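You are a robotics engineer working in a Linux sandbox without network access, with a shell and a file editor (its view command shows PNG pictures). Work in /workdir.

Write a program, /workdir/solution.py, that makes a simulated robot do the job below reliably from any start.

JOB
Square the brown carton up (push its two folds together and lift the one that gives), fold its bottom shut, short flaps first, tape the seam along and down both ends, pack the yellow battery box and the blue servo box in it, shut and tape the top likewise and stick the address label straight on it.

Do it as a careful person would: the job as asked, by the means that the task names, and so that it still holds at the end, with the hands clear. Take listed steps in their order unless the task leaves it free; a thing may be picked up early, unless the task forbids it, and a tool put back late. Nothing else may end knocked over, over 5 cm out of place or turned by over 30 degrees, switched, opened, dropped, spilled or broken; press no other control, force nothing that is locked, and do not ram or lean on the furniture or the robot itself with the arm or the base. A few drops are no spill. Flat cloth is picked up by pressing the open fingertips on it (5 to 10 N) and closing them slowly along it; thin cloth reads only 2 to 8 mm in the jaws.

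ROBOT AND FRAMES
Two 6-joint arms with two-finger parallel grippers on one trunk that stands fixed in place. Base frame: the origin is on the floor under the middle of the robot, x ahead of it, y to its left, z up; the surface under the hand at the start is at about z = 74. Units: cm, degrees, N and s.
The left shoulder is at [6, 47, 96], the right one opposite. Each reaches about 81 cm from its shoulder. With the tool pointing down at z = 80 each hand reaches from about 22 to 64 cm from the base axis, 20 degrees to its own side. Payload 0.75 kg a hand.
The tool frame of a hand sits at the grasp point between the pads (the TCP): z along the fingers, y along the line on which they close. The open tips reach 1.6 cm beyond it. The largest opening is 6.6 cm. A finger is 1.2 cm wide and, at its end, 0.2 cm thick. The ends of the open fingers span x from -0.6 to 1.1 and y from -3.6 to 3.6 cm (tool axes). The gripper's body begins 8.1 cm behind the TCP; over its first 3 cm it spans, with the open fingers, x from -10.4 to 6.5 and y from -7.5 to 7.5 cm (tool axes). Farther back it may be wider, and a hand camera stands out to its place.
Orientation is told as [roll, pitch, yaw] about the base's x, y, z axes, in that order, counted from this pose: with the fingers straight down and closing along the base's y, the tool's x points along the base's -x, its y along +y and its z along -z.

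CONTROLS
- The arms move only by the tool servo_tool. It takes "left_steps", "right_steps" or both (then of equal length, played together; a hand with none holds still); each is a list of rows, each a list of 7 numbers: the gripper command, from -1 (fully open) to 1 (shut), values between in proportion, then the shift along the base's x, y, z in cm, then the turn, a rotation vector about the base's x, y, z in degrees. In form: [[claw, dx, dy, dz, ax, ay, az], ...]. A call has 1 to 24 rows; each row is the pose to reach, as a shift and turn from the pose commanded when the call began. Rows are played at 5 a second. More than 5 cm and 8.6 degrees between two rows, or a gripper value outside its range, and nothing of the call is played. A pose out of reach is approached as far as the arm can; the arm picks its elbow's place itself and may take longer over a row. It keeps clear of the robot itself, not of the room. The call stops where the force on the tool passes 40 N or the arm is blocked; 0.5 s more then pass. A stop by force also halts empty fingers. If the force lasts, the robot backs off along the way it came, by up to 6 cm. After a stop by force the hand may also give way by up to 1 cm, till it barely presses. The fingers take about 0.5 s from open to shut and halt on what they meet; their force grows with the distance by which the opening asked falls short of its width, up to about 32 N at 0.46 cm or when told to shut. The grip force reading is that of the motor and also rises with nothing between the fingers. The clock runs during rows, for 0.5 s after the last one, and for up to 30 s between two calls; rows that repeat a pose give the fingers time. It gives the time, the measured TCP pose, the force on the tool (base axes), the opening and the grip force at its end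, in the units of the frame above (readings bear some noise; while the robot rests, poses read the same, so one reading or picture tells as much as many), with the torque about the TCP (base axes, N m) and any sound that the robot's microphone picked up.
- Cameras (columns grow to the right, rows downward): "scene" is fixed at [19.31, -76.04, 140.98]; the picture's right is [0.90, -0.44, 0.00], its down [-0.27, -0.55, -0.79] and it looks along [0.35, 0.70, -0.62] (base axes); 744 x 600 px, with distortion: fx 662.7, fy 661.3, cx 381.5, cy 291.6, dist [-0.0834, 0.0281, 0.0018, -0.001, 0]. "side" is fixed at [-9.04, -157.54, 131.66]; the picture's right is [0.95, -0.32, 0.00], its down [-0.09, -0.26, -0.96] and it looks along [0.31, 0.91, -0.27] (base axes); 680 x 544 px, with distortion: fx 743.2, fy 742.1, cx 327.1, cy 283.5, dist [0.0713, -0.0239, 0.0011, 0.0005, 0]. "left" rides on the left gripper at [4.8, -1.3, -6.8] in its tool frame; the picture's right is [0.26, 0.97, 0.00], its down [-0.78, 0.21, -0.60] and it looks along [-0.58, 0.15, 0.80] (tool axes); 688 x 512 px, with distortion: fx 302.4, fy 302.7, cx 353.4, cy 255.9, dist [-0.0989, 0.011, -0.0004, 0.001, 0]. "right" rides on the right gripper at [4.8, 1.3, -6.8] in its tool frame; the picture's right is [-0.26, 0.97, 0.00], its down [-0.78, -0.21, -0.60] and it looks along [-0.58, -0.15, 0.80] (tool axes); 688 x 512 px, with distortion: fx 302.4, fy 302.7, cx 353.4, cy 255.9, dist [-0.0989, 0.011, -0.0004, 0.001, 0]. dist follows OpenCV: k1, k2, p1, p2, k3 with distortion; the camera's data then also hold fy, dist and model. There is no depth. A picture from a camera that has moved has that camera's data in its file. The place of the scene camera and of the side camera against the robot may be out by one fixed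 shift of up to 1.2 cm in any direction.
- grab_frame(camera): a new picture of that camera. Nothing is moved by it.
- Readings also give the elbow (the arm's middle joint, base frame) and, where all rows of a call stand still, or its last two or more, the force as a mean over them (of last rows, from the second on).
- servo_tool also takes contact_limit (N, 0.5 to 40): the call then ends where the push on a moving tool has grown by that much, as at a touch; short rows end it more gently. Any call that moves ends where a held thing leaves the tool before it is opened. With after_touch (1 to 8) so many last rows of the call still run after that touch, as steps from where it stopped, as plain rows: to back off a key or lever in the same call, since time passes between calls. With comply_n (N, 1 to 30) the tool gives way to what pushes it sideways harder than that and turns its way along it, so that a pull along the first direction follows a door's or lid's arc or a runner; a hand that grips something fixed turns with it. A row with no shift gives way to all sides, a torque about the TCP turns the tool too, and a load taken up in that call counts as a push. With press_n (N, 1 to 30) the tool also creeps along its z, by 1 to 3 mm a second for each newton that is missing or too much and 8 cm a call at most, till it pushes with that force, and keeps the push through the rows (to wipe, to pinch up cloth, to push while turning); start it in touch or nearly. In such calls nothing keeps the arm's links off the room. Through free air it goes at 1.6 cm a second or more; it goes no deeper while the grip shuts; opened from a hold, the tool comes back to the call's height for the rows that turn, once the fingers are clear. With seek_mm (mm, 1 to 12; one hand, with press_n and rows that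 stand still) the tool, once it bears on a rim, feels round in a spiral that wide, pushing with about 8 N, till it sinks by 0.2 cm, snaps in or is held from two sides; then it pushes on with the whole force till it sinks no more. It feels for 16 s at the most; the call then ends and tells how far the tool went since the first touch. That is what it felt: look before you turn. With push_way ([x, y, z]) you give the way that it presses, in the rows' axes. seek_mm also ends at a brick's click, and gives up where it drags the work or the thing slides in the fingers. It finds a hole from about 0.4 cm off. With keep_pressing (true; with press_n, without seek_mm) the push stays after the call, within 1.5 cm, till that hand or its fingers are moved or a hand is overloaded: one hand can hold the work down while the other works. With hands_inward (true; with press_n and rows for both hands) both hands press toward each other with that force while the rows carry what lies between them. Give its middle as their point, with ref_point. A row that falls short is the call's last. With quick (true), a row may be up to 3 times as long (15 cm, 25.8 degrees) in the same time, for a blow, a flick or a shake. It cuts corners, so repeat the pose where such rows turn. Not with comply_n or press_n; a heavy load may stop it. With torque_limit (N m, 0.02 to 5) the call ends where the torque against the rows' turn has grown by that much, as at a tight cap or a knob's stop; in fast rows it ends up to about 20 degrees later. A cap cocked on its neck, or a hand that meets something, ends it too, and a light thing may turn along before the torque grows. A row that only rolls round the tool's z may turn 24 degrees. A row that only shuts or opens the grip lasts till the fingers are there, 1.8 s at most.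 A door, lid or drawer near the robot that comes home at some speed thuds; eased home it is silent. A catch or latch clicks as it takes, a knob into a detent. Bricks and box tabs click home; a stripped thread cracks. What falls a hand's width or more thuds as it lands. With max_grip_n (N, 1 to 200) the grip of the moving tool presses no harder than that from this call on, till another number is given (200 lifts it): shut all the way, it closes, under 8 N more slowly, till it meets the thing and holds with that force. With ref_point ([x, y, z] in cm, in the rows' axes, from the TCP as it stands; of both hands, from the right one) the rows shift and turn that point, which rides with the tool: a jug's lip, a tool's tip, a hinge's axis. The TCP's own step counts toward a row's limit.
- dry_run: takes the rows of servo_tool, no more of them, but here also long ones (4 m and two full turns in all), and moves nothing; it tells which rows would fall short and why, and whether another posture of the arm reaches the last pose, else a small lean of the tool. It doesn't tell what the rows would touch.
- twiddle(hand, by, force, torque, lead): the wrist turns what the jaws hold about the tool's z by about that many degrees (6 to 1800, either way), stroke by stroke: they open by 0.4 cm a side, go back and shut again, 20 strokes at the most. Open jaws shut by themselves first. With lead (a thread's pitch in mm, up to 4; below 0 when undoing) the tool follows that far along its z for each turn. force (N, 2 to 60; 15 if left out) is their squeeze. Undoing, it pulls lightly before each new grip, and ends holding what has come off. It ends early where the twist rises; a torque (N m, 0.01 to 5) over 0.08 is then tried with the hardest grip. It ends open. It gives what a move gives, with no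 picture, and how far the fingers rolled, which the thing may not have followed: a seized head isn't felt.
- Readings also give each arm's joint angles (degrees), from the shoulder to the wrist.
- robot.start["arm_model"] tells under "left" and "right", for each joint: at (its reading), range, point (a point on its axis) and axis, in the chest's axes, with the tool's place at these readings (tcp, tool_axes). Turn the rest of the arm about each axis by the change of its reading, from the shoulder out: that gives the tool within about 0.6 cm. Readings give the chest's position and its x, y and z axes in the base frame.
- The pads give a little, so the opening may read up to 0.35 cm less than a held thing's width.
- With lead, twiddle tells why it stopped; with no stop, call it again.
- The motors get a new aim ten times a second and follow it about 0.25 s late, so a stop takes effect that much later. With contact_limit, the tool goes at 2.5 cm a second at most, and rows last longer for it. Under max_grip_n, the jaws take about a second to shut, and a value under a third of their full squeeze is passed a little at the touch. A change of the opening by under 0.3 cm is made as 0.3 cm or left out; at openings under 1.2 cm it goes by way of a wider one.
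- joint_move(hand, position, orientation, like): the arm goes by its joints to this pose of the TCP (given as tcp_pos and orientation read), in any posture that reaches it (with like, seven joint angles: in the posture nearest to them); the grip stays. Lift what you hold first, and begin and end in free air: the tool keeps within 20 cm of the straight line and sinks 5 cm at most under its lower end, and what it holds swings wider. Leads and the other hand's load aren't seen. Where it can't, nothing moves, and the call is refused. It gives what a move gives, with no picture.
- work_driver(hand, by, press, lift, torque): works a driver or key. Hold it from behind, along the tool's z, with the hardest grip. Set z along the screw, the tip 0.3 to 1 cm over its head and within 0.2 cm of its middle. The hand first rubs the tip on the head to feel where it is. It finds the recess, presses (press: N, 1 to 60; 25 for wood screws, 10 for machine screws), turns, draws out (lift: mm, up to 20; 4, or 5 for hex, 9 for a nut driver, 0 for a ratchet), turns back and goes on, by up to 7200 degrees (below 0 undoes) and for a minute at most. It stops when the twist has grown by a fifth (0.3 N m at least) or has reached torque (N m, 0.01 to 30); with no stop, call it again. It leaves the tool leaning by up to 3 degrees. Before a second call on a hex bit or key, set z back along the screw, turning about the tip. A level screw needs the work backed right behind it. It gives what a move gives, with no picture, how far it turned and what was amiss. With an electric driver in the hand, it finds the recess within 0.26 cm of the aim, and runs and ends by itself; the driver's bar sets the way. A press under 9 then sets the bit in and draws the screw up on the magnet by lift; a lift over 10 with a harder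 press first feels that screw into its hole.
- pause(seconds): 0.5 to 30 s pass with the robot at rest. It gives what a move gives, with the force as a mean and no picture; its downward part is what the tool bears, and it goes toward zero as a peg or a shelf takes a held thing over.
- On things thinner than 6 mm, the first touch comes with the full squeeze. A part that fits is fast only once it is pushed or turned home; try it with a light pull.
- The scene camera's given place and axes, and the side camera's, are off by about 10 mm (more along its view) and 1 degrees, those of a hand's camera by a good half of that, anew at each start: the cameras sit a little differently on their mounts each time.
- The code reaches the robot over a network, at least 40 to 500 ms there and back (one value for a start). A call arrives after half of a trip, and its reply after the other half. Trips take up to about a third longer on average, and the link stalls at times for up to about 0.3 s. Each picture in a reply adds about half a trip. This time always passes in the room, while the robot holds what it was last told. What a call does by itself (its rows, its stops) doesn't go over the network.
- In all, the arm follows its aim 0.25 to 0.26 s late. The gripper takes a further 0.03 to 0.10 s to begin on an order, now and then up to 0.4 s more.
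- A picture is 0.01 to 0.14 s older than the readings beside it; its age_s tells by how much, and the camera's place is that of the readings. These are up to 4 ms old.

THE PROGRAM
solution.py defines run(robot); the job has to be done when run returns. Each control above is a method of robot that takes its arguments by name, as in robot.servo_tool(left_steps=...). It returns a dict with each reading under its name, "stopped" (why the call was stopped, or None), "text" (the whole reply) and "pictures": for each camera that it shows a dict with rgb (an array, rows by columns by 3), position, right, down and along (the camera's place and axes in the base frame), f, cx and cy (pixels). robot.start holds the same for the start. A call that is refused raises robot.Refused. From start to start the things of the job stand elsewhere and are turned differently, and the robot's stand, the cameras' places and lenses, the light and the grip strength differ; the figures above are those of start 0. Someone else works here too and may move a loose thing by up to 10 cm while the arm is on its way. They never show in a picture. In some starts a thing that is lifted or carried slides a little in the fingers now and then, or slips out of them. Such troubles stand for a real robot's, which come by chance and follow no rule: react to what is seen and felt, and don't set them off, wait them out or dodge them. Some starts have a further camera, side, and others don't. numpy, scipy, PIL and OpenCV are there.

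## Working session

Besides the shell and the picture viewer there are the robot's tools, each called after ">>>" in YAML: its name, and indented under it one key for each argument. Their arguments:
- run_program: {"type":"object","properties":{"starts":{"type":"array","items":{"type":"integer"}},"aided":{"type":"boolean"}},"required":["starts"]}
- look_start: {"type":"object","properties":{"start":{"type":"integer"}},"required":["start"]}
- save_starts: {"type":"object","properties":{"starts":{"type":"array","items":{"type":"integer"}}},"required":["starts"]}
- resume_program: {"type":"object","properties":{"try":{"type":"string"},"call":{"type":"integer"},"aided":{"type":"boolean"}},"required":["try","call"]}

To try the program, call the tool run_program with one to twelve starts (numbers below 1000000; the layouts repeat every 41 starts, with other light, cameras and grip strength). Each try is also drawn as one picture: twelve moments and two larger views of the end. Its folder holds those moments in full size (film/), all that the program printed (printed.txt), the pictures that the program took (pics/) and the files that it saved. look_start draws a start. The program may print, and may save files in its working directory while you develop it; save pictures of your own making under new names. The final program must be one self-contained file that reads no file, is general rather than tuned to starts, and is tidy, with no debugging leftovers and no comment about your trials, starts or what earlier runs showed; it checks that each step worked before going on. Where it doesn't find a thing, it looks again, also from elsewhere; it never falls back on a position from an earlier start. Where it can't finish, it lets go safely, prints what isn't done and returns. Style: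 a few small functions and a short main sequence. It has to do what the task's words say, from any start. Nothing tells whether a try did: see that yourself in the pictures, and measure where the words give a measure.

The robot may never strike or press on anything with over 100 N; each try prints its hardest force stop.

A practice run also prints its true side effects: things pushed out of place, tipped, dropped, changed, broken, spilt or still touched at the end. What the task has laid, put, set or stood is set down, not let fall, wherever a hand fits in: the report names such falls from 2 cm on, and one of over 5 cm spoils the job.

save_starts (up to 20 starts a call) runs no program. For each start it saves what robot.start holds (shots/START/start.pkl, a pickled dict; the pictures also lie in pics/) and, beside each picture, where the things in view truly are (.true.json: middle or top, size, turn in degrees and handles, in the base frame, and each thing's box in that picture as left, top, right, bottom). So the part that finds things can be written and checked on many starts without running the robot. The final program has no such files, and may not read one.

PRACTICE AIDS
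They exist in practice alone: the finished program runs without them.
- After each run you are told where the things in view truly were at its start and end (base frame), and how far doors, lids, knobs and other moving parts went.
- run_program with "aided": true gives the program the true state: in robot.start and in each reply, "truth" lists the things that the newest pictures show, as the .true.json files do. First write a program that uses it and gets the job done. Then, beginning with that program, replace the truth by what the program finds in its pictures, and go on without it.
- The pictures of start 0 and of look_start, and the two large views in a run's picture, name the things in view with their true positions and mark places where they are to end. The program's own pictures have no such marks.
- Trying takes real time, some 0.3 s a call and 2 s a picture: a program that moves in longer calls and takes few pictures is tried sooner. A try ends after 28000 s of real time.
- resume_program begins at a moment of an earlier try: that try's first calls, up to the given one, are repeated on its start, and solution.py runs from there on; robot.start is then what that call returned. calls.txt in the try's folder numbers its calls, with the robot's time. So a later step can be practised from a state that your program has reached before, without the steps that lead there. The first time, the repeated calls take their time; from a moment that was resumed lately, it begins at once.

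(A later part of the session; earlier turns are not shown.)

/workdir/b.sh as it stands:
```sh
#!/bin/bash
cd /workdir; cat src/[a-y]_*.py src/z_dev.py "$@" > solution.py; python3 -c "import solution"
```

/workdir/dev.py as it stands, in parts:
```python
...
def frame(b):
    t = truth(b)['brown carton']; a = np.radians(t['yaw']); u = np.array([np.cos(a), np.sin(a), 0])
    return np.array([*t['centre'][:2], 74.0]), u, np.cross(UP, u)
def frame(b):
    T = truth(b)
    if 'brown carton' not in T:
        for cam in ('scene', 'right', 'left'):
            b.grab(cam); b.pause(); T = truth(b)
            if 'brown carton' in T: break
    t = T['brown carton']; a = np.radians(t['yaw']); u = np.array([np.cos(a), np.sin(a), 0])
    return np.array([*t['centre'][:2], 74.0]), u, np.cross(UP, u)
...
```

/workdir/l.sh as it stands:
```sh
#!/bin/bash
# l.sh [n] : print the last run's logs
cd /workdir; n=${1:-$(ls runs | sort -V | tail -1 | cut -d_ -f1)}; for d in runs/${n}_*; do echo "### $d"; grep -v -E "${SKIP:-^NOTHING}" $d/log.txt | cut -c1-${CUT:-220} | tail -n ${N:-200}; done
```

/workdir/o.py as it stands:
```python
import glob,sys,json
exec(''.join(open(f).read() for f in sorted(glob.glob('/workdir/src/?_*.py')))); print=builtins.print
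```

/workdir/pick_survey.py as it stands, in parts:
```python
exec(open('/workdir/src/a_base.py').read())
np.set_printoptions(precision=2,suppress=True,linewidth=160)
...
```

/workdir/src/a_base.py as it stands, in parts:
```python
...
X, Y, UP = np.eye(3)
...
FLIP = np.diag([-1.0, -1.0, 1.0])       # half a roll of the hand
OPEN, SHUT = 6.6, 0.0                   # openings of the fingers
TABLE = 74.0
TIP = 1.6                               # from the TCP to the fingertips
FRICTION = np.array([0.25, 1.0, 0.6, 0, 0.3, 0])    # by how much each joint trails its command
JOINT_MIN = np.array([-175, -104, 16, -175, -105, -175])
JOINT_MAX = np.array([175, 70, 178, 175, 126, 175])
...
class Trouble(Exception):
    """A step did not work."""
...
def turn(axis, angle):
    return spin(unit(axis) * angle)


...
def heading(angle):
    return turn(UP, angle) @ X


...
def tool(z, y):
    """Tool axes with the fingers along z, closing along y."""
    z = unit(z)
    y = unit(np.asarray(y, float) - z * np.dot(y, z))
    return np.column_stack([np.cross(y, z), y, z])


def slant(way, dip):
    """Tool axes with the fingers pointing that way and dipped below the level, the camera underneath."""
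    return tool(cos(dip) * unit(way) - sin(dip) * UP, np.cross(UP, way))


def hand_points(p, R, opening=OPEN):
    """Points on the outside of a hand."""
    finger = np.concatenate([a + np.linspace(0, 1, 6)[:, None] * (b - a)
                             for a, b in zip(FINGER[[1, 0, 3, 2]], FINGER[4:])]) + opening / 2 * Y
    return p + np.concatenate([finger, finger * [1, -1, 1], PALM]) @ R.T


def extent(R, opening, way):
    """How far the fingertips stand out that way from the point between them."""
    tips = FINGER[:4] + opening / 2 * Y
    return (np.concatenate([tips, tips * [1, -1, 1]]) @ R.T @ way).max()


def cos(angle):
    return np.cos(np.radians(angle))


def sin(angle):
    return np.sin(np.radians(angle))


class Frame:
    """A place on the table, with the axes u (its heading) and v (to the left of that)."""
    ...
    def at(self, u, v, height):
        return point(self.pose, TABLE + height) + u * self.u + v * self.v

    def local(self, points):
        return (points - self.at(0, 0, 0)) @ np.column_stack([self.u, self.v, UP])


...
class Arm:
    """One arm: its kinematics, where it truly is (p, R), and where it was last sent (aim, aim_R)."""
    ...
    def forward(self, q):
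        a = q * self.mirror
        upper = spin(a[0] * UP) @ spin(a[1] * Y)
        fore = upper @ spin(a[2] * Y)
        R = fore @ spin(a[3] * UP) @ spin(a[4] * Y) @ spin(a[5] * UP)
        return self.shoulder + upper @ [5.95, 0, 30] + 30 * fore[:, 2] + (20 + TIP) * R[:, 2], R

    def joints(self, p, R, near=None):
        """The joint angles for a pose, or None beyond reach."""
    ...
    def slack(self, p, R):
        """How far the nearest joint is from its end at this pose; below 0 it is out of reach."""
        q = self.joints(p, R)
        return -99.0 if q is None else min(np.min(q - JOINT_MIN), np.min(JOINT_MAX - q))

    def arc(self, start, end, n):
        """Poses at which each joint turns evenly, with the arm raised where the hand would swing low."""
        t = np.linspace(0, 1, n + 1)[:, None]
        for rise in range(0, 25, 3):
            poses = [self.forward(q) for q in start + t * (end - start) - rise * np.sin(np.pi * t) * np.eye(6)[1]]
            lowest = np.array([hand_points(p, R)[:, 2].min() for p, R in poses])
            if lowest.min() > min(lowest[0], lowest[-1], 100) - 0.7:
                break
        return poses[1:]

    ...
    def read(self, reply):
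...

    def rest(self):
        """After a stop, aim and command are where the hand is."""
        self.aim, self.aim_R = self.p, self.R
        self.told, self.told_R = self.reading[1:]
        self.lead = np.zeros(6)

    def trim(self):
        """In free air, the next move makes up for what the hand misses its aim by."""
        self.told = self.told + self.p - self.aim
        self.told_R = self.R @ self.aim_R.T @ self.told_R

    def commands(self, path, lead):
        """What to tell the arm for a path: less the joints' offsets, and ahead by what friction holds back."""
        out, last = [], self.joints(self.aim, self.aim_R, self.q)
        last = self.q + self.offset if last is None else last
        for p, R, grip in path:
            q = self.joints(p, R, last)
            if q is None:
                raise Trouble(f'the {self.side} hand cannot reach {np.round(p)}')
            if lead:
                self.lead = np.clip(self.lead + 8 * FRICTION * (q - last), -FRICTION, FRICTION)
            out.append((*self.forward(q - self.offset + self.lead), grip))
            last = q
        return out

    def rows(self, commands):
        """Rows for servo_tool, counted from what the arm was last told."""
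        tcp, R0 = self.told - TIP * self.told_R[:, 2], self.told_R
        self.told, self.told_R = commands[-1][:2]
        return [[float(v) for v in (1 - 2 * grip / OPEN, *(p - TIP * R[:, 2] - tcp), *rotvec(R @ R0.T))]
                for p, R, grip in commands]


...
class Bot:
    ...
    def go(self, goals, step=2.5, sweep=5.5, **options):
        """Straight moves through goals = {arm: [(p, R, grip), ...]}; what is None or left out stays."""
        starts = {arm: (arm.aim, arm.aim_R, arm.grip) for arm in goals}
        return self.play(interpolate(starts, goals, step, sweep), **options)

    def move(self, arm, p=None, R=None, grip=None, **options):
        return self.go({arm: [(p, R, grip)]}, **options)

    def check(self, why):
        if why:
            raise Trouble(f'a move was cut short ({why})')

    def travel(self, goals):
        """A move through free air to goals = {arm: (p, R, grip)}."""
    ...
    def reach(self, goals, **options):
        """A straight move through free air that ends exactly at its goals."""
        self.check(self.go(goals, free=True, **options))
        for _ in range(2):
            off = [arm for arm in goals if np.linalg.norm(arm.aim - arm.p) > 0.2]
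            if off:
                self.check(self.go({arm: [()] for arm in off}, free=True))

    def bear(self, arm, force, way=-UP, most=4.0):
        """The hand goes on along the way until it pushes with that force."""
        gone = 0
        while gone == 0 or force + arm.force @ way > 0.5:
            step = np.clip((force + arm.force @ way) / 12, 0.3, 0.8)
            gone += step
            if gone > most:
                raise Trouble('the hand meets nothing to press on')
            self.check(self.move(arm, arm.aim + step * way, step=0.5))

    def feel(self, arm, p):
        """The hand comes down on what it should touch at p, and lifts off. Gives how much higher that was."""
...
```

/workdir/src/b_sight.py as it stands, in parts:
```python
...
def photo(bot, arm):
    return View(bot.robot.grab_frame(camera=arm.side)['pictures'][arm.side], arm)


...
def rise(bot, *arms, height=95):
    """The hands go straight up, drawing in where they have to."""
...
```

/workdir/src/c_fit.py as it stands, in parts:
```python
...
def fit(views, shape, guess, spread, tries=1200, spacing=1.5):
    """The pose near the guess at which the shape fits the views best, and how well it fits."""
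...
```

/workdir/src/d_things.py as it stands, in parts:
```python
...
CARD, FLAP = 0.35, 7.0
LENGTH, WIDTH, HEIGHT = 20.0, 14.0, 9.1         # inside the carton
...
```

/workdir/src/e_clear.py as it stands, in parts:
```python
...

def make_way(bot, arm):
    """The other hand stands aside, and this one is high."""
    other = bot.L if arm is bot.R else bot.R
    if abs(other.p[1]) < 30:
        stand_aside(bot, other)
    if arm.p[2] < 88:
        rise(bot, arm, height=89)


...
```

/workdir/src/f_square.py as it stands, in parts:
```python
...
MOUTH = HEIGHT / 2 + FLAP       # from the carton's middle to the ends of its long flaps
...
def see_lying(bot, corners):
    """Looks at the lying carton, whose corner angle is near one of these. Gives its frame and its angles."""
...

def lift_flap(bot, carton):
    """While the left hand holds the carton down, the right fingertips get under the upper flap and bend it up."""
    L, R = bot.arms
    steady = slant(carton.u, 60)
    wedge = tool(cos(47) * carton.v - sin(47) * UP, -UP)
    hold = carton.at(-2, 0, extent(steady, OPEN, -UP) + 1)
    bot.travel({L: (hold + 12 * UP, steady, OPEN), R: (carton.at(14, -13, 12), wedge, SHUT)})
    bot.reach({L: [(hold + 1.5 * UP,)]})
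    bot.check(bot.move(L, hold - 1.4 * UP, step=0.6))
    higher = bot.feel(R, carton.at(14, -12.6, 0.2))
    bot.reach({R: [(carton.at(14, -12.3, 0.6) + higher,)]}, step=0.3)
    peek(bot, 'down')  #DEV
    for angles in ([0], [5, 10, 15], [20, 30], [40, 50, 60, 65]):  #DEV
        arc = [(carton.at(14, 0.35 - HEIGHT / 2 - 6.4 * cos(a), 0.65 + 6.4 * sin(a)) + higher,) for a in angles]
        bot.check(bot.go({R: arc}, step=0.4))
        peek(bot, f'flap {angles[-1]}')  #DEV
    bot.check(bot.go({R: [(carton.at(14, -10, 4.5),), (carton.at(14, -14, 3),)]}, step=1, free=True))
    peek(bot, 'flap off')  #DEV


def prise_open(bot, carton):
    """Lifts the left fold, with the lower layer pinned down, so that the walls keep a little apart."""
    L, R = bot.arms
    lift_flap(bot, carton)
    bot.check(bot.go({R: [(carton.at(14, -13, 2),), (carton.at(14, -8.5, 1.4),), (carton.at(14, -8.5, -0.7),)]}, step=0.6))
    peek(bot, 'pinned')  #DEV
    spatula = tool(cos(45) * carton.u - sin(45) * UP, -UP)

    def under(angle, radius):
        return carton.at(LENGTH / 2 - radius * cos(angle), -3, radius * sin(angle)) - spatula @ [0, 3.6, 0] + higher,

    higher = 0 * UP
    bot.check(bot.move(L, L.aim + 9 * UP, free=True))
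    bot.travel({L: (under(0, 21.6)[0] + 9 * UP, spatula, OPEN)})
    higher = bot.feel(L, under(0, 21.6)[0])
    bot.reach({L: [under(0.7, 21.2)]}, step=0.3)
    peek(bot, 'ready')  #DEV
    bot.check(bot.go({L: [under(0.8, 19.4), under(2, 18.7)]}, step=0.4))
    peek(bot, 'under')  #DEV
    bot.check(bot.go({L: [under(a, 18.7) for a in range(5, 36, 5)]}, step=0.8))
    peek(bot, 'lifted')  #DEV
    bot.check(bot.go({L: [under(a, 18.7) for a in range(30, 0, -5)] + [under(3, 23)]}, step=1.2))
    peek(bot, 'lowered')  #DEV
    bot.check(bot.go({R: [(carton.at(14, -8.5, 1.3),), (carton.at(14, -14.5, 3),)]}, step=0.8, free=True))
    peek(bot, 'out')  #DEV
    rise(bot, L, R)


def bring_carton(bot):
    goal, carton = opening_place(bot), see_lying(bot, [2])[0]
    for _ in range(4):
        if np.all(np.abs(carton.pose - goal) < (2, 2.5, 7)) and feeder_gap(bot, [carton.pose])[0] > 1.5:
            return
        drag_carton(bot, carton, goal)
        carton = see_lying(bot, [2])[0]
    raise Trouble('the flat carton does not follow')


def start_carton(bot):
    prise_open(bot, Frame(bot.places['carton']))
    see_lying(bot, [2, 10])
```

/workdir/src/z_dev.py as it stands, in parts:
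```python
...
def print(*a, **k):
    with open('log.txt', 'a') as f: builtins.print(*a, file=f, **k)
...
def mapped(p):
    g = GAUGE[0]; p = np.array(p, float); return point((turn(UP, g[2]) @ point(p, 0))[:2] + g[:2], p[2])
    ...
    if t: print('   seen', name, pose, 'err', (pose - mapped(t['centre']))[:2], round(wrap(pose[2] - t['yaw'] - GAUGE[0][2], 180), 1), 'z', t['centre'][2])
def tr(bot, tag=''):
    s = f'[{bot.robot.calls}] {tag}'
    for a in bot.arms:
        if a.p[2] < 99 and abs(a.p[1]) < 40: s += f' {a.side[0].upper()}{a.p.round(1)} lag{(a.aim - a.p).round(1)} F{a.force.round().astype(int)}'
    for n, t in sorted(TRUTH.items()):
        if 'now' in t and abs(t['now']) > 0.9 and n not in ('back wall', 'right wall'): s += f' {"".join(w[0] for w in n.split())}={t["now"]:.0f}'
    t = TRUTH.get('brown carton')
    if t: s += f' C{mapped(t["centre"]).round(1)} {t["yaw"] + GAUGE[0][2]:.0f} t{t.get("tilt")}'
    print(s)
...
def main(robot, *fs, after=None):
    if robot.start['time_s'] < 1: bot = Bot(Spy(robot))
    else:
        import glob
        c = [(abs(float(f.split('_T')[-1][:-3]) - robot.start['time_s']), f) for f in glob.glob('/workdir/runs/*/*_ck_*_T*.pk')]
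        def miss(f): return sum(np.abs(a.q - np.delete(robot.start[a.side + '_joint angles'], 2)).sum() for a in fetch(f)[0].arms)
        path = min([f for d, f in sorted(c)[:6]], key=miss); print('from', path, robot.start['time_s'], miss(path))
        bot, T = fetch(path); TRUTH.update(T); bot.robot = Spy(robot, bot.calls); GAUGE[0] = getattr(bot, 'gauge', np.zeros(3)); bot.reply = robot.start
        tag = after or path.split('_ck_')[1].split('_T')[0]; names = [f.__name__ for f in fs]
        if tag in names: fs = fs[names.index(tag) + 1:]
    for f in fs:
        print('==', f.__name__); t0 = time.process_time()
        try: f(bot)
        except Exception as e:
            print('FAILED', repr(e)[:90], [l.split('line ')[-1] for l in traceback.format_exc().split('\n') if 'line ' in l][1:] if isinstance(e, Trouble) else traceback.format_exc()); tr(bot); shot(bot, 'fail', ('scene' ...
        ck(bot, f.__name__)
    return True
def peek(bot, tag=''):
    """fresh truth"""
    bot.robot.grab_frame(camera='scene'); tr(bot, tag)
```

```bash
cd /workdir
python3 - <<'E'
s=open('src/a_base.py').read()
s=s.replace('''FRICTION = np.array([0.25, 1.0, 0.6, 0, 0.3, 0])    # by how much each joint trails its command
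''','''FRICTION = np.array([0.17, 0.38, 0.45, 0.15, 0.3, 0.15])    # by how much each joint trails its command, unloaded
SAG = np.array([0, 1.6, -0.2, 0, 0, 0])                     # and by how much it hangs below it
''')
a=s.index('    def rest(self)'); b=s.index('    def rows(self')
s=s[:a]+'''    def rest(self):
        """After a stop, aim and command are where the hand is."""
        self.aim, self.aim_R = self.p, self.R
        self.told, self.told_R = self.reading[1:]
        self.last, self.lead = self.q + self.offset, np.zeros(6)

    def trim(self):
        """In free air, the next move makes up for what the hand misses its aim by."""
        self.told = self.told + self.p - self.aim
        self.told_R = self.R @ self.aim_R.T @ self.told_R
        self.last = self.q + self.offset

    def commands(self, path, lead):
        """What to tell the arm for a path: less the joints' offsets and sag, and ahead by what friction holds back."""
        out = []
        for p, R, grip in path:
            q = self.joints(p, R, self.last)
            if q is None:
                raise Trouble(f'the {self.side} hand cannot reach {np.round(p)}')
            if lead:
                band = FRICTION + 0.52 * (sin(q[1] + 11) + sin(q[1] + q[2])) * np.eye(6)[1]
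                self.lead = np.clip(self.lead + 8 * band * (q - self.last), -band, band)
            out.append((*self.forward(q - self.offset - SAG + self.lead), grip))
            self.last = q
        return out

'''+s[b:]
open('src/a_base.py','w').write(s)
s=open('src/z_dev.py').read()
s=s.replace("bot.reply = robot.start\n        tag","bot.reply = robot.start\n        for a in bot.arms:\n            if not hasattr(a, 'last'): a.last = a.q + a.offset\n        tag")
open('src/z_dev.py','w').write(s)
s=open('src/f_square.py').read()
s=s.replace('''    higher = bot.feel(R, carton.at(14, -12.6, 0.2))
    bot.reach({R: [(carton.at(14, -12.3, 0.6) + higher,)]}, step=0.3)
''','''    carton = confirm(bot, R, flat_carton, carton)
    higher = bot.feel(R, carton.at(14, -12.6, 0.2))
    bot.reach({R: [(carton.at(14, -12.2, 0.55) + higher,)]}, step=0.3)
''')
s=s.replace("0.35 - HEIGHT / 2 - 6.4 * cos(a), 0.65 + 6.4 * sin(a)) + higher","-HEIGHT / 2 - 6.2 * cos(a), 0.55 + 6.4 * sin(a)) + higher")
s=s.replace("    peek(bot, 'flap off')  #DEV\n","    peek(bot, 'flap off')  #DEV\n    return carton\n").replace("    lift_flap(bot, carton)\n","    carton = lift_flap(bot, carton)\n")
open('src/f_square.py','w').write(s)
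s=open('src/e_clear.py').read()
s=s.replace('''def make_way(bot, arm):''','''def confirm(bot, arm, shape, frame):
    """A last look from where the hand is, just before it touches a thing. Gives the thing's frame."""
    pose, score = fit([photo(bot, arm)], shape, frame.pose, (0.5, 0.5, 2), 500, 1)
    print('   confirm', pose - frame.pose, round(score, 2))  #DEV
    if score < 0.5 or np.any(np.abs(pose - frame.pose) > (1.5, 1.5, 8)):
        raise Trouble('a thing is not where it was seen')
    return Frame(pose)


def make_way(bot, arm):''')
open('src/e_clear.py','w').write(s)
s=open('src/z_dev.py').read()
s=s.replace("s += f' {a.side[0].upper()}{a.p.round(1)} lag{(a.aim - a.p).round(1)} F{a.force.round().astype(int)}'","s += f' {a.side[0].upper()}{fm(F.local(a.p))} lag{fm(F.local(a.aim) - F.local(a.p))} F{fm(F.local(a.force) - F.local(0 * UP), 0)}'")
s=s.replace("""    s = f'[{bot.robot.calls}] {tag}'
""","""    s = f'[{bot.robot.calls}] {tag}'; F = Frame(bot.places.get('carton', (0, 0, 0)))
""").replace("C{mapped(t[\"centre\"]).round(1)}","C{fm(mapped(t[\"centre\"]))}")
s=s.replace("def tr(bot","def fm(v, n=1): return '(' + ' '.join(f'{x:.{n}f}' for x in v) + ')'\ndef tr(bot")
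open('src/z_dev.py','w').write(s)
E
cat > e.py <<'E'
def run(robot):
    main(robot, take_stock, park_gun, park_boxes, bring_carton, start_carton)
E
./b.sh e.py
```

```text
(no output)
```

>>> resume_program:
  try: "077_start38"
  call: 185
  aided: true

```text
start 38: the program ran to its end; ended at 506 s after 32 calls; force stops 1, the hardest at 40 N; side effects: parcel left is still touched; parcel back bottom is still touched; picture: runs/080_start38/film.png
truly, at the start (base frame, cm): brown carton middle [39.0, 0.8, 74.2], turned -100.0 degrees; yellow battery box middle [49.6, 15.2, 75.7], turned -89.0 degrees; brown carton inside top [35.1, 1.5, 81.3], turned -100.0 degrees; blue servo box middle [59.3, -1.3, 75.4], turned 58.0 degrees; address label middle [58.0, 18.0, 81.5], turned -90.0 degrees; brown carton back wall middle [36.6, -13.0, 75.1], turned to 178.0 degrees (shut 90.0, open 0.0); brown carton back bottom flap middle [28.6, -11.6, 75.1], turned to 0.0 degrees (shut 90.0, open 0.0); brown carton right wall middle [36.0, -16.0, 74.4], turned to 2.0 degrees (shut 90.0, open 0.0); brown carton right bottom flap middle [28.4, -14.6, 74.4], turned to -0.0 degrees (shut 90.0, open 0.0); brown carton back top flap middle [44.6, -14.4, 75.1], turned to 0.0 degrees (shut 90.0, open 0.0); brown carton right top flap middle [43.7, -17.3, 74.4], turned to -0.0 degrees (shut 90.0, open 0.0); brown carton front bottom flap middle [31.0, 2.2, 74.2], turned to 0.0 degrees (shut 90.0, open 0.0); brown carton left wall middle [39.5, 3.7, 74.8], turned to 2.0 degrees (shut 90.0, open 0.0); brown carton left bottom flap middle [31.9, 5.1, 74.8], turned to 0.0 degrees (shut 90.0, open 0.0); brown carton front top flap middle [47.0, -0.6, 74.2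], turned to 0.0 degrees (shut 90.0, open 0.0); brown carton left top flap middle [47.2, 2.4, 74.8], turned to 0.0 degrees (shut 90.0, open 0.0)
truly, at the end (base frame, cm): brown carton middle [39.2, -7.9, 74.2], turned -59.0 degrees; yellow battery box middle [46.9, -43.2, 75.7], turned 179.0 degrees; brown carton inside top [35.8, -9.9, 81.3], turned -59.0 degrees; blue servo box middle [34.3, -43.3, 75.4], turned 180.0 degrees; address label middle [58.0, 18.0, 81.5], turned -90.0 degrees; brown carton left wall middle [37.6, -5.3, 74.8], turned to 2.0 degrees (shut 90.0, open 0.0); brown carton back bottom flap middle [39.5, -24.1, 75.0], turned to 0.6 degrees (shut 90.0, open 0.0); brown carton right bottom flap middle [41.4, -26.4, 74.4], turned to -0.1 degrees (shut 90.0, open 0.0); brown carton left bottom flap middle [31.0, -9.3, 74.8], turned to 0.3 degrees (shut 90.0, open 0.0); brown carton left top flap middle [44.2, -1.3, 74.8], turned to 0.0 degrees (shut 90.0, open 0.0); brown carton front bottom flap middle [32.2, -12.1, 74.2], turned to 0.0 degrees (shut 90.0, open 0.0); brown carton front top flap middle [46.1, -3.6, 74.2], turned to 0.2 degrees (shut 90.0, open 0.0); brown carton back wall middle [46.5, -19.8, 75.1], turned to 178.0 degrees (shut 90.0, open 0.0); brown carton right wall middle [48.0, -22.4, 74.4], turned to 2.0 degrees (shut 90.0, open 0.0); brown carton back top flap middle [53.4, -15.6, 75.1], turned to 0.0 degrees (shut 90.0, open 0.0); brown carton right top flap middle [54.6, -18.3, 74.4], turned to 0.1 degrees (shut 90.0, open 0.0)
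truly, parts that move: brown carton back wall turns from 90 (shut) to 0 (open) degrees: 178 at the start, 178 to 178 on the way, 178 at the end; brown carton back bottom flap turns from 90 (shut) to 0 (open) degrees: 0 at the start, -0.9 to 0.6 on the way, 0.6 at the end; brown carton right wall turns from 90 (shut) to 0 (open) degrees: 2 at the start, 2 to 2 on the way, 2 at the end; brown carton right bottom flap turns from 90 (shut) to 0 (open) degrees: -0 at the start, -0.1 to -0 on the way, -0.1 at the end; brown carton back top flap turns from 90 (shut) to 0 (open) degrees: 0 at the start, 0 to 0 on the way, 0 at the end; brown carton right top flap turns from 90 (shut) to 0 (open) degrees: -0 at the start, -0 to 0.1 on the way, 0.1 at the end; brown carton front bottom flap turns from 90 (shut) to 0 (open) degrees: 0 at the start, 0 to 0 on the way, 0 at the end; brown carton left wall turns from 90 (shut) to 0 (open) degrees: 2 at the start, 2 to 2 on the way, 2 at the end
```

```bash
cd /workdir; ./l.sh
```

```text
### runs/080_start38
from /workdir/runs/077_start38/03_ck_bring_carton_T463.4.pk 463.4 0.0
== start_carton
   confirm [ 0.25 -0.49 -0.07] 0.82
   felt right -0.06
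[202] down L(-1.4 -0.0 1.4) lag(-0.6 0.0 -1.2) F(-7 -1 12) R(14.5 -12.3 0.3) lag(0.0 0.1 0.2) F(2 -2 -6) lw=2 C(38.6 -7.8 74.2) -62 t0
[204] flap 0 L(-1.4 0.1 1.4) lag(-0.6 -0.1 -1.2) F(-5 1 10) R(14.7 -11.0 0.5) lag(-0.1 0.2 -0.0) F(2 -8 7) lw=2 C(38.8 -7.8 74.2) -60 t0
[206] flap 15 L(-1.4 0.1 1.4) lag(-0.6 -0.1 -1.2) F(-6 1 10) R(14.6 -11.0 1.9) lag(-0.1 0.4 0.2) F(-0 1 -9) lw=2 C(38.8 -7.8 74.2) -60 t0
[208] flap 30 L(-1.3 0.1 1.4) lag(-0.7 -0.1 -1.2) F(-6 1 11) R(14.4 -10.0 3.6) lag(0.1 0.1 0.1) F(-2 -2 -8) lw=2 C(38.8 -7.8 74.2) -60 t0
[210] flap 65 L(-1.3 0.1 1.4) lag(-0.7 -0.1 -1.2) F(-5 0 10) R(14.4 -7.3 6.2) lag(0.1 0.1 0.1) F(-0 -0 -6) lw=2 C(38.8 -7.8 74.2) -60 t0
[212] flap off L(-1.3 0.1 1.4) lag(-0.7 -0.1 -1.2) F(-4 0 10) R(14.5 -14.1 3.2) lag(0.1 0.0 -0.2) F(1 3 5) lw=2 C(38.9 -7.8 74.2) -60 t0
    ![213] stopped in row 15 (right hand): the force on the tool passed its limit at 40 N (the readin
FAILED Trouble('a move was cut short (stopped in row 15 (right hand): the force on the tool passe ['1075, in start_carton', '1040, in prise_open', '284, in check']
[213]  L(-1.3 0.4 1.4) lag(-0.7 -0.4 -1.2) F(-0 -1 4) R(14.8 -7.5 1.2) lag(0.0 0.0 0.0) F(-0 -2 4) lw=2 C(39.2 -7.7 74.2) -59 t0
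```

```bash
cd /workdir
python3 - <<'E'
s=open('src/a_base.py').read()
s=s.replace("step = np.clip((force + arm.force @ way) / 12, 0.3, 0.8)","step = np.clip((force + arm.force @ way) / 20, 0.25, 0.7)")
open('src/a_base.py','w').write(s)
s=open('src/f_square.py').read()
a=s.index('def lift_flap'); b=s.index("    spatula = tool(")
s=s[:a]+'''def lift_flap(bot, carton):
    """While the left hand holds the carton down, a right fingertip gets under the upper flap and bends it up."""
    L, R = bot.arms
    steady = slant(carton.u, 58)
    wedge = tool(cos(46) * carton.v - sin(46) * UP, -UP)
    hold, lower = carton.at(1, 0, extent(steady, OPEN, -UP) + 1), wedge @ [0, 2, 0]
    bot.travel({L: (hold + 12 * UP, steady, OPEN), R: (carton.at(12.5, -12, 12), wedge, 4)})
    bot.reach({L: [(hold + 1.5 * UP,)]})
    bot.check(bot.move(L, hold - 0.5 * UP, step=0.6))
    bot.bear(L, 14)
    carton = confirm(bot, R, flat_carton, carton)
    lower = lower - bot.feel(R, carton.at(12.5, -12.4, 0.2) - lower)
    bot.reach({R: [(carton.at(12.5, -12.1, 0.55) - lower,)]}, step=0.3)
    peek(bot, 'down')  #DEV
    for angles in ([0], [5, 10, 15], [20, 30], [40, 50, 60, 65]):  #DEV
        arc = [(carton.at(12.5, -HEIGHT / 2 - (6.4 - a / 70) * cos(a), 0.55 + (6.4 - a / 70) * sin(a)) - lower,)
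               for a in angles]
        bot.check(bot.go({R: arc}, step=0.4))
        peek(bot, f'flap {angles[-1]}')  #DEV
    bot.check(bot.go({R: [(carton.at(12.5, -9.5, 3.5) - lower,), (carton.at(12.5, -14, 3) - lower,)]}, step=1, free=True))
    peek(bot, 'flap off')  #DEV
    return carton


def prise_open(bot, carton):
    """Lifts the left fold, with the lower layer pinned down, so that the walls keep a little apart."""
    L, R = bot.arms
    carton = lift_flap(bot, carton)
    bot.reach({R: [(carton.at(14, -13.5, 1.6), None, SHUT)]}, step=0.6)
    bot.check(bot.go({R: [(carton.at(14, -8.7, 1.3),), (carton.at(14, -8.7, 0.6),)]}, step=0.6))
    bot.bear(R, 16)
    peek(bot, 'pinned')  #DEV
    if R.p[2] > TABLE + 0.95:
        raise Trouble('the upper flap has not come up')
'''+s[b:]
s=s.replace("carton.at(14, -8.5, 1.3),), (carton.at(14, -14.5, 3)","carton.at(14, -8.7, 1.3),), (carton.at(14, -14.5, 3)")
open('src/f_square.py','w').write(s)
E
./b.sh e.py
```

```text
(no output)
```

>>> resume_program:
  try: "077_start38"
  call: 185
  aided: true

```text
start 38: the program ran to its end; ended at 521 s after 41 calls; force stops 0; side effects: parcel right bottom is still touched; picture: runs/081_start38/film.png
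truly, at the start (base frame, cm): brown carton middle [39.0, 0.8, 74.2], turned -100.0 degrees; yellow battery box middle [49.6, 15.2, 75.7], turned -89.0 degrees; brown carton inside top [35.1, 1.5, 81.3], turned -100.0 degrees; blue servo box middle [59.3, -1.3, 75.4], turned 58.0 degrees; address label middle [58.0, 18.0, 81.5], turned -90.0 degrees; brown carton back wall middle [36.6, -13.0, 75.1], turned to 178.0 degrees (shut 90.0, open 0.0); brown carton back bottom flap middle [28.6, -11.6, 75.1], turned to 0.0 degrees (shut 90.0, open 0.0); brown carton right wall middle [36.0, -16.0, 74.4], turned to 2.0 degrees (shut 90.0, open 0.0); brown carton right bottom flap middle [28.4, -14.6, 74.4], turned to -0.0 degrees (shut 90.0, open 0.0); brown carton back top flap middle [44.6, -14.4, 75.1], turned to 0.0 degrees (shut 90.0, open 0.0); brown carton right top flap middle [43.7, -17.3, 74.4], turned to -0.0 degrees (shut 90.0, open 0.0); brown carton front bottom flap middle [31.0, 2.2, 74.2], turned to 0.0 degrees (shut 90.0, open 0.0); brown carton left wall middle [39.5, 3.7, 74.8], turned to 2.0 degrees (shut 90.0, open 0.0); brown carton left bottom flap middle [31.9, 5.1, 74.8], turned to 0.0 degrees (shut 90.0, open 0.0); brown carton front top flap middle [47.0, -0.6, 74.2], turned to 0.0 degrees (shut 90.0, open 0.0); brown carton left top flap middle [47.2, 2.4, 74.8], turned to 0.0 degrees (shut 90.0, open 0.0)
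truly, at the end (base frame, cm): brown carton middle [39.0, -7.1, 74.5], turned -53.0 degrees; yellow battery box middle [46.9, -43.2, 75.7], turned 179.0 degrees; brown carton inside top [36.0, -9.6, 81.7], turned -53.0 degrees; blue servo box middle [34.3, -43.3, 75.4], turned 180.0 degrees; address label middle [58.0, 18.0, 81.5], turned -90.0 degrees; brown carton back bottom flap middle [40.9, -23.1, 75.5], turned to -9.3 degrees (shut 90.0, open 0.0); brown carton right bottom flap middle [43.0, -25.3, 74.2], turned to -0.1 degrees (shut 90.0, open 0.0); brown carton back wall middle [47.4, -18.3, 74.9], turned to 178.0 degrees (shut 90.0, open 0.0); brown carton right wall middle [49.2, -20.7, 74.2], turned to 2.0 degrees (shut 90.0, open 0.0); brown carton left wall middle [37.2, -4.7, 75.3], turned to 2.0 degrees (shut 90.0, open 0.0); brown carton front bottom flap middle [32.5, -11.9, 74.5], turned to 0.0 degrees (shut 90.0, open 0.0); brown carton left bottom flap middle [31.0, -9.3, 75.2], turned to 0.3 degrees (shut 90.0, open 0.0); brown carton left top flap middle [43.4, 0.0, 75.3], turned to -0.6 degrees (shut 90.0, open 0.0); brown carton front top flap middle [45.5, -2.2, 74.6], turned to 1.0 degrees (shut 90.0, open 0.0); brown carton back top flap middle [53.9, -13.4, 74.9], turned to -0.5 degrees (shut 90.0, open 0.0); brown carton right top flap middle [55.4, -16.1, 74.2], turned to 0.9 degrees (shut 90.0, open 0.0)
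truly, parts that move: brown carton back wall turns from 90 (shut) to 0 (open) degrees: 178 at the start, 178 to 178 on the way, 178 at the end; brown carton back bottom flap turns from 90 (shut) to 0 (open) degrees: 0 at the start, -33.1 to 0.4 on the way, -9.3 at the end; brown carton right wall turns from 90 (shut) to 0 (open) degrees: 2 at the start, 2 to 2 on the way, 2 at the end; brown carton right bottom flap turns from 90 (shut) to 0 (open) degrees: -0 at the start, -0.1 to 0.9 on the way, -0.1 at the end; brown carton back top flap turns from 90 (shut) to 0 (open) degrees: 0 at the start, -0.5 to 0 on the way, -0.5 at the end; brown carton right top flap turns from 90 (shut) to 0 (open) degrees: -0 at the start, -0 to 0.9 on the way, 0.9 at the end; brown carton front bottom flap turns from 90 (shut) to 0 (open) degrees: 0 at the start, 0 to 0 on the way, 0 at the end; brown carton left wall turns from 90 (shut) to 0 (open) degrees: 2 at the start, 2 to 2 on the way, 2 at the end
```

```bash
cd /workdir; ./l.sh
```

```text
### runs/081_start38
from /workdir/runs/077_start38/03_ck_bring_carton_T463.4.pk 463.4 0.0
== start_carton
   confirm [ 0.28 -0.65  0.21] 0.72
   felt right -0.0
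[203] down L(1.9 0.0 1.6) lag(-0.9 -0.0 -1.6) F(-6 -0 11) R(13.2 -10.8 1.9) lag(0.0 0.1 0.1) F(-1 1 2) lw=2 C(38.6 -7.7 74.2) -62 t0
[205] flap 0 L(1.9 0.1 1.6) lag(-0.9 -0.1 -1.6) F(-6 0 11) R(13.3 -9.7 1.8) lag(-0.0 0.1 0.1) F(1 -7 3) lw=2 C(38.7 -7.7 74.2) -62 t0
[207] flap 15 L(1.9 0.1 1.6) lag(-0.9 -0.1 -1.6) F(-5 -0 12) R(13.4 -9.5 2.8) lag(-0.2 0.4 0.7) F(0 -3 -10) bbf=-7 lw=2 C(38.7 -7.8 74.2) -62 t0
[209] flap 30 L(2.0 0.2 1.6) lag(-1.0 -0.2 -1.7) F(-4 1 12) R(13.6 -9.1 3.9) lag(-0.4 0.8 1.1) F(2 -4 -11) bbf=-14 lw=2 C(38.8 -7.7 74.2) -61 t1
[211] flap 65 L(2.0 1.0 1.6) lag(-1.0 -1.0 -1.7) F(-3 5 10) R(13.7 -6.2 5.9) lag(-0.4 0.7 1.0) F(3 -8 -5) bbf=-33 ftf=1 lw=2 C(39.6 -7.2 74.3) -57 t1
[213] flap off L(2.0 0.9 1.5) lag(-1.0 -0.9 -1.6) F(-4 2 10) R(13.4 -12.7 4.2) lag(-0.1 0.2 0.2) F(-2 5 -7) bbf=-13 ftf=1 lw=2 C(39.5 -7.3 74.2) -57 t0
[218] pinned L(2.0 0.9 1.5) lag(-1.0 -0.9 -1.6) F(-3 3 10) R(14.9 -8.8 0.4) lag(-0.2 0.1 -0.1) F(3 -15 16) bbf=-5 ftf=1 lw=2 C(39.6 -7.3 74.2) -56 t0
    ![222]  left hand out of reach, approached as far as the arm can: row 2 (row 2: joint 6 at its end (1 is at the shoulder); short by 2.4 cm and 1.0 degrees)
FAILED Trouble('a move was cut short (out of reach)') ['1081, in start_carton', '1056, in prise_open', '315, in feel', '297, in reach', '284, in check']
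[222]  L(-8.1 -2.7 11.7) lag(0.0 0.0 0.0) F(0 -1 0) R(14.8 -8.4 0.4) lag(-0.0 -0.3 -0.1) F(0 -2 5) bbf=-9 ftf=1 lw=2 C(39.0 -6.9 74.5) -53 t2
```

```bash
cd /workdir
cat > t.py <<'E'
exec(open('/workdir/o.py').read())
L=Arm('left')
for S in ((38,-8,-60),(35.5,-18,-57),(40,-6,-66),(36,-10,-54)):
  c=Frame(S)
  for sg in (-1,1):
    for yaw in (-30,-15,0,15):
        w=turn(UP,yaw)@c.u; R=tool(cos(45)*w-sin(45)*UP,sg*UP)
        ps=[c.at(10-r*cos(a),-3,r*sin(a))+R@[0,3.6*sg,0]+h*UP for a,r,h in ((0,21.6,9),(0,21.6,0),(35,18.7,0))]
        print(S,sg,yaw,[ (L.joints(p,R)[3:].round().astype(int).tolist() if L.joints(p,R) is not None else None) for p in ps], min(hand_points(p,R)[:,0].min() for p in ps).round(1))
E
python3 t.py | cut -c1-120
```

```text
(38, -8, -60) -1 -30 [[69, 26, -3], [96, 24, -33], [52, 31, 17]] 23.1
(38, -8, -60) -1 -15 [[72, 12, 8], [130, 14, -52], [39, 18, 41]] 22.0
(38, -8, -60) -1 0 [[-51, 4, 144], [-165, 11, -102], [-11, 13, 104]] 21.5
(38, -8, -60) -1 15 [[-72, 17, 178], [-113, 18, -139], [-46, 22, 151]] 19.4
(38, -8, -60) 1 -30 [[69, 26, 177], [96, 24, 147], [52, 31, -163]] 19.2
(38, -8, -60) 1 -15 [[72, 12, -172], [130, 14, 128], [39, 18, -139]] 17.8
(38, -8, -60) 1 0 [[-51, 4, -36], [-165, 11, 78], [-11, 13, -76]] 17.2
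(38, -8, -60) 1 15 [[-72, 17, -2], [-113, 18, 41], [-46, 22, -29]] 17.5
(35.5, -18, -57) -1 -30 [[44, 22, 32], [71, 16, 4], [30, 33, 48]] 19.9
(35.5, -18, -57) -1 -15 [[8, 13, 81], [41, 3, 47], [6, 26, 81]] 18.9
(35.5, -18, -57) -1 0 [[-39, 19, 139], [-72, 12, 173], [-22, 29, 120]] 18.5
(35.5, -18, -57) -1 15 [[-51, 32, 162], [-67, 26, -179], [-37, 40, 144]] 15.9
(35.5, -18, -57) 1 -30 [[44, 22, -148], [71, 16, -176], [30, 33, -132]] 15.9
(35.5, -18, -57) 1 -15 [[8, 13, -99], [41, 3, -133], [6, 26, -99]] 14.7
(35.5, -18, -57) 1 0 [[-39, 19, -41], [-72, 12, -7], [-22, 29, -60]] 14.3
(35.5, -18, -57) 1 15 [[-51, 32, -18], [-67, 26, 1], [-37, 40, -36]] 14.7
(40, -6, -66) -1 -30 [[66, 35, -9], [84, 32, -31], [54, 39, 7]] 26.2
(40, -6, -66) -1 -15 [[73, 21, -4], [107, 21, -40], [52, 24, 21]] 25.3
(40, -6, -66) -1 0 [[76, 7, 7], [149, 14, -67], [28, 13, 57]] 24.6
(40, -6, -66) -1 15 [[-77, 7, 174], [-148, 14, -114], [-34, 14, 131]] 23.5
(40, -6, -66) 1 -30 [[66, 35, 171], [84, 32, 149], [54, 39, -173]] 22.6
(40, -6, -66) 1 -15 [[73, 21, 176], [107, 21, 140], [52, 24, -159]] 21.2
(40, -6, -66) 1 0 [[76, 7, -173], [149, 14, 113], [28, 13, -123]] 20.3
(40, -6, -66) 1 15 [[-77, 7, -6], [-148, 14, 66], [-34, 14, -49]] 20.2
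(36, -10, -54) -1 -30 [[66, 17, 9], [110, 16, -36], [44, 24, 32]] 19.8
(36, -10, -54) -1 -15 [[23, 4, 65], [169, 9, -81], [12, 14, 76]] 18.9
(36, -10, -54) -1 0 [[-65, 13, 167], [-119, 14, -138], [-35, 19, 134]] 18.3
(36, -10, -54) -1 15 [[-65, 27, 180], [-90, 25, -153], [-49, 31, 160]] 15.5
(36, -10, -54) 1 -30 [[66, 17, -171], [110, 16, 144], [44, 24, -148]] 15.7
(36, -10, -54) 1 -15 [[23, 4, -115], [169, 9, 99], [12, 14, -104]] 14.6
(36, -10, -54) 1 0 [[-65, 13, -13], [-119, 14, 42], [-35, 19, -46]] 14.4
(36, -10, -54) 1 15 [[-65, 27, 0], [-90, 25, 27], [-49, 31, -20]] 15.0
```

```bash
cd /workdir
python3 - <<'E'
s=open('src/a_base.py').read()
s=s.replace('''    def arc(self, start''','''    def easier(self, p, R):
        """These tool axes or the same rolled half a turn, whichever twists the wrist less."""
        return min(R, R @ FLIP, key=lambda axes: 999 if self.slack(p, axes) < -90 else abs(self.joints(p, axes)[5]))

    def arc(self, start''')
open('src/a_base.py','w').write(s)
s=open('src/f_square.py').read()
a=s.index('def lift_flap'); b=s.index("def bring_carton")
s=s[:a]+'''def blade(way, dip):
    """Tool axes with the fingers pointing that way and dipped below the level, one finger under the other."""
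    return tool(cos(dip) * way - sin(dip) * UP, -UP)


def lift_flap(bot, carton):
    """A right fingertip gets under the upper layer's near flap and bends it up."""
    arm, R = bot.R, blade(carton.v, 46)
    middle = R @ [0, -2, 0]         # from the lower fingertip to between the fingers
    middle = middle + bot.feel(arm, carton.at(12, -MOUTH - 0.9, 0.2) + middle)

    def at_edge(angle, lead):
        edge = carton.at(12, -HEIGHT / 2 - FLAP * cos(angle), 0.85 + FLAP * sin(angle))
        return edge + R @ [0, -lead, 0.6] + middle,

    bot.reach({arm: [(carton.at(12, -MOUTH - 0.6, 0.55) + middle,)]}, step=0.3)
    bot.check(bot.move(arm, *at_edge(0, 0.2), step=0.3))
    peek(bot, 'at edge')  #DEV
    for angles in ([5, 10, 15], [20, 25, 30], [35, 40, 45], [50, 55]):  #DEV
        bot.check(bot.go({arm: [at_edge(a, 1.1) for a in angles]}, step=0.5))
        peek(bot, f'flap {angles[-1]}')  #DEV
    bot.check(bot.go({arm: [at_edge(a, 0) for a in (45, 30, 15)] + [(carton.at(12, -14, 2.5) + middle,)]}, step=1))
    peek(bot, 'flap off')  #DEV


def lift_fold(bot, carton, R):
    """A left fingertip gets under the left fold, swings it up and lets it down again."""
    arm = bot.L

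    def under(angle, radius):
        return carton.at(LENGTH / 2 - radius * cos(angle), -3, radius * sin(angle)) + middle,

    middle = R @ [0, -OPEN / 2 - 0.3, 0]
    bot.check(bot.go({arm: [(arm.aim + 5 * UP,), (under(0, 21.8)[0] + 4 * UP, R, OPEN)]}, free=True))
    middle = middle + bot.feel(arm, *under(0, 21.8))
    bot.reach({arm: [under(0.7, 21.4)]}, step=0.3)
    peek(bot, 'ready')  #DEV
    bot.check(bot.go({arm: [under(0.8, 19.6), under(3, 18.9)]}, step=0.4))
    peek(bot, 'under')  #DEV
    bot.check(bot.go({arm: [under(a, 18.9) for a in range(5, 36, 5)]}, step=0.8))
    peek(bot, 'lifted')  #DEV
    bot.check(bot.go({arm: [under(a, 19) for a in range(30, 0, -5)] + [under(3, 23)]}, step=1.2))
    peek(bot, 'lowered')  #DEV


def prise_open(bot, carton):
    """Lifts the left fold while the lower layer is pinned down, so that the walls keep a little apart."""
    L, R = bot.arms
    hold, left = carton.at(2, -2, 1.3), blade(heading(carton.pose[2] - 30), 47)
    bot.travel({L: (hold + 12 * UP, left, SHUT), R: (carton.at(12, -12, 12), blade(carton.v, 46), 4)})
    bot.reach({L: [(hold + 1.5 * UP,)]})
    bot.check(bot.move(L, hold - 0.5 * UP, step=0.6))
    bot.bear(L, 15)
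    carton = confirm(bot, R, flat_carton, carton)
    lift_flap(bot, carton)
    bot.reach({R: [(carton.at(15, -13.5, 1.4), None, SHUT)]}, step=0.6)
    bot.check(bot.go({R: [(carton.at(15, -9, 1.2),), (carton.at(15, -9, 0.6),)]}, step=0.6))
    bot.bear(R, 16)
    peek(bot, 'pinned')  #DEV
    if R.p[2] > TABLE + 0.95:
        raise Trouble('the upper flap has not come up')
    lift_fold(bot, carton, left)
    bot.check(bot.go({R: [(carton.at(15, -9, 1.3),), (carton.at(15, -14.5, 3),)]}, step=0.8, free=True))
    peek(bot, 'out')  #DEV
    rise(bot, L, R)


def push_folds(bot, carton, corner):
    """Pushes the folds together and lifts the right one, on past square, so that the walls spring back to square."""
    L, R = bot.arms

    def hook(angle, push, rise):
        """One right fingertip is behind the right fold, the other on top of the carton."""
        lean = np.interp(angle, (70, 110), (20, 4))
        axes = turn(carton.v, lean) @ upright
        top = carton.at(LENGTH / 2 + WIDTH * cos(angle) - 5.85 - push, -1, 2 * CARD + WIDTH * sin(angle) + rise)
        return top + OPEN / 2 * (cos(lean) * carton.u - sin(lean) * UP), axes, OPEN

    upright = R.easier(carton.at(15, 0, 8), tool(-UP, carton.u))
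    left = slant(heading(carton.pose[2] - 30), 47)
    stop = carton.at(-LENGTH / 2 - 0.2, -1, extent(left, SHUT, -UP) + 0.15)
    p, axes, _ = hook(corner, -1.2, 1)
    bot.travel({L: (stop - 3 * carton.u + 13 * UP, left, SHUT), R: (p + 9 * UP, axes, OPEN)})
    bot.reach({L: [(stop - 2 * carton.u + UP,), (stop - 1.5 * carton.u,)], R: [(p + 2 * UP,), (p,)]}, step=1.2)
    bot.check(bot.go({L: [(stop,)], R: [hook(corner, 1.6, 0.8)]}, step=0.4))
    peek(bot, 'closed in')  #DEV
    for angles in ([15, 20, 30], [40, 50, 60], [70, 80, 90, 96]):  #DEV
        bot.check(bot.go({R: [hook(a, np.interp(a, (10, 40, 90), (2, 1.4, 0.7)), np.interp(a, (70, 96), (0.8, -0.8)))
                              for a in angles if a > corner]}, step=0.7))
        peek(bot, f'at {angles[-1]}')  #DEV
    bot.check(bot.go({L: [(stop - 5 * carton.u + 2 * UP,), (stop - 15 * carton.u + 14 * UP,)]}))
    peek(bot, 'L away')  #DEV
    for angles in ([105, 115], [125, 135]):  #DEV
        bot.check(bot.go({R: [hook(a, 0.7, -0.8) for a in angles]}, step=0.7))
        peek(bot, f'at {angles[-1]}')  #DEV
    bot.check(bot.go({R: [hook(a, 0, np.interp(a, (85, 135), (2.5, -0.3))) for a in range(135, 84, -10)]}, step=1))
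    peek(bot, 'back')  #DEV
    rise(bot, R, height=98)


'''+s[b:]
s+='''

def squeeze(bot):
    carton, corner, _ = see_lying(bot, [10])
    push_folds(bot, carton, corner)
    see_lying(bot, [45, 70, 88])
'''
s=s.replace("    see_lying(bot, [2, 10])\n","")
open('src/f_square.py','w').write(s)
E
cat > e.py <<'E'
def run(robot):
    main(robot, take_stock, park_gun, park_boxes, bring_carton, start_carton, squeeze)
E
./b.sh e.py
```

```text
(no output)
```

>>> resume_program:
  try: "077_start38"
  call: 185
  aided: true

```text
start 38: the program ran to its end; ended at 600 s after 85 calls; force stops 1, the hardest at 49 N; side effects: parcel right is still touched; parcel back is still touched; parcel left is still touched; picture: runs/082_start38/film.png
truly, at the start (base frame, cm): brown carton middle [39.0, 0.8, 74.2], turned -100.0 degrees; yellow battery box middle [49.6, 15.2, 75.7], turned -89.0 degrees; brown carton inside top [35.1, 1.5, 81.3], turned -100.0 degrees; blue servo box middle [59.3, -1.3, 75.4], turned 58.0 degrees; address label middle [58.0, 18.0, 81.5], turned -90.0 degrees; brown carton back wall middle [36.6, -13.0, 75.1], turned to 178.0 degrees (shut 90.0, open 0.0); brown carton back bottom flap middle [28.6, -11.6, 75.1], turned to 0.0 degrees (shut 90.0, open 0.0); brown carton right wall middle [36.0, -16.0, 74.4], turned to 2.0 degrees (shut 90.0, open 0.0); brown carton right bottom flap middle [28.4, -14.6, 74.4], turned to -0.0 degrees (shut 90.0, open 0.0); brown carton back top flap middle [44.6, -14.4, 75.1], turned to 0.0 degrees (shut 90.0, open 0.0); brown carton right top flap middle [43.7, -17.3, 74.4], turned to -0.0 degrees (shut 90.0, open 0.0); brown carton front bottom flap middle [31.0, 2.2, 74.2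], turned to 0.0 degrees (shut 90.0, open 0.0); brown carton left wall middle [39.5, 3.7, 74.8], turned to 2.0 degrees (shut 90.0, open 0.0); brown carton left bottom flap middle [31.9, 5.1, 74.8], turned to 0.0 degrees (shut 90.0, open 0.0); brown carton front top flap middle [47.0, -0.6, 74.2], turned to 0.0 degrees (shut 90.0, open 0.0); brown carton left top flap middle [47.2, 2.4, 74.8], turned to 0.0 degrees (shut 90.0, open 0.0)
truly, at the end (base frame, cm): brown carton middle [39.3, -7.2, 76.6], turned -54.0 degrees; yellow battery box middle [46.9, -43.2, 75.7], turned 179.0 degrees; brown carton inside top [35.1, -8.2, 83.6], turned -54.0 degrees; address label middle [58.0, 18.0, 81.5], turned -90.0 degrees; brown carton left wall middle [34.4, -0.5, 81.2], turned to 63.2 degrees (shut 90.0, open 0.0); brown carton right wall middle [46.1, -16.4, 86.0], turned to 63.2 degrees (shut 90.0, open 0.0); brown carton back wall middle [41.1, -9.6, 90.6], turned to 116.8 degrees (shut 90.0, open 0.0); brown carton left bottom flap middle [28.1, -5.1, 81.2], turned to 0.2 degrees (shut 90.0, open 0.0); brown carton right bottom flap middle [39.8, -21.0, 86.0], turned to -0.4 degrees (shut 90.0, open 0.0); brown carton back bottom flap middle [34.5, -14.1, 91.8], turned to -19.6 degrees (shut 90.0, open 0.0); brown carton left top flap middle [40.6, 4.1, 81.2], turned to 0.0 degrees (shut 90.0, open 0.0); brown carton right top flap middle [52.3, -11.8, 86.0], turned to 0.0 degrees (shut 90.0, open 0.0); brown carton back top flap middle [47.6, -4.8, 90.6], turned to 0.0 degrees (shut 90.0, open 0.0); brown carton front bottom flap middle [32.8, -12.0, 76.6], turned to 0.5 degrees (shut 90.0, open 0.0); brown carton front top flap middle [45.9, -2.4, 76.6], turned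 to 0.0 degrees (shut 90.0, open 0.0); carton leaflet middle [75.7, -12.6, 87.3], turned -89.0 degrees
truly, parts that move: brown carton back wall turns from 90 (shut) to 0 (open) degrees: 178 at the start, 116.6 to 178 on the way, 116.8 at the end; brown carton back bottom flap turns from 90 (shut) to 0 (open) degrees: 0 at the start, -47.4 to 0.4 on the way, -19.6 at the end; brown carton right wall turns from 90 (shut) to 0 (open) degrees: 2 at the start, 2 to 63.4 on the way, 63.2 at the end; brown carton right bottom flap turns from 90 (shut) to 0 (open) degrees: -0 at the start, -0.4 to 2.1 on the way, -0.4 at the end; brown carton back top flap turns from 90 (shut) to 0 (open) degrees: 0 at the start, 0 to 0 on the way, 0 at the end; brown carton right top flap turns from 90 (shut) to 0 (open) degrees: -0 at the start, -0 to -0 on the way, 0 at the end; brown carton front bottom flap turns from 90 (shut) to 0 (open) degrees: 0 at the start, 0 to 0.5 on the way, 0.5 at the end; brown carton left wall turns from 90 (shut) to 0 (open) degrees: 2 at the start, 2 to 63.4 on the way, 63.2 at the end
```

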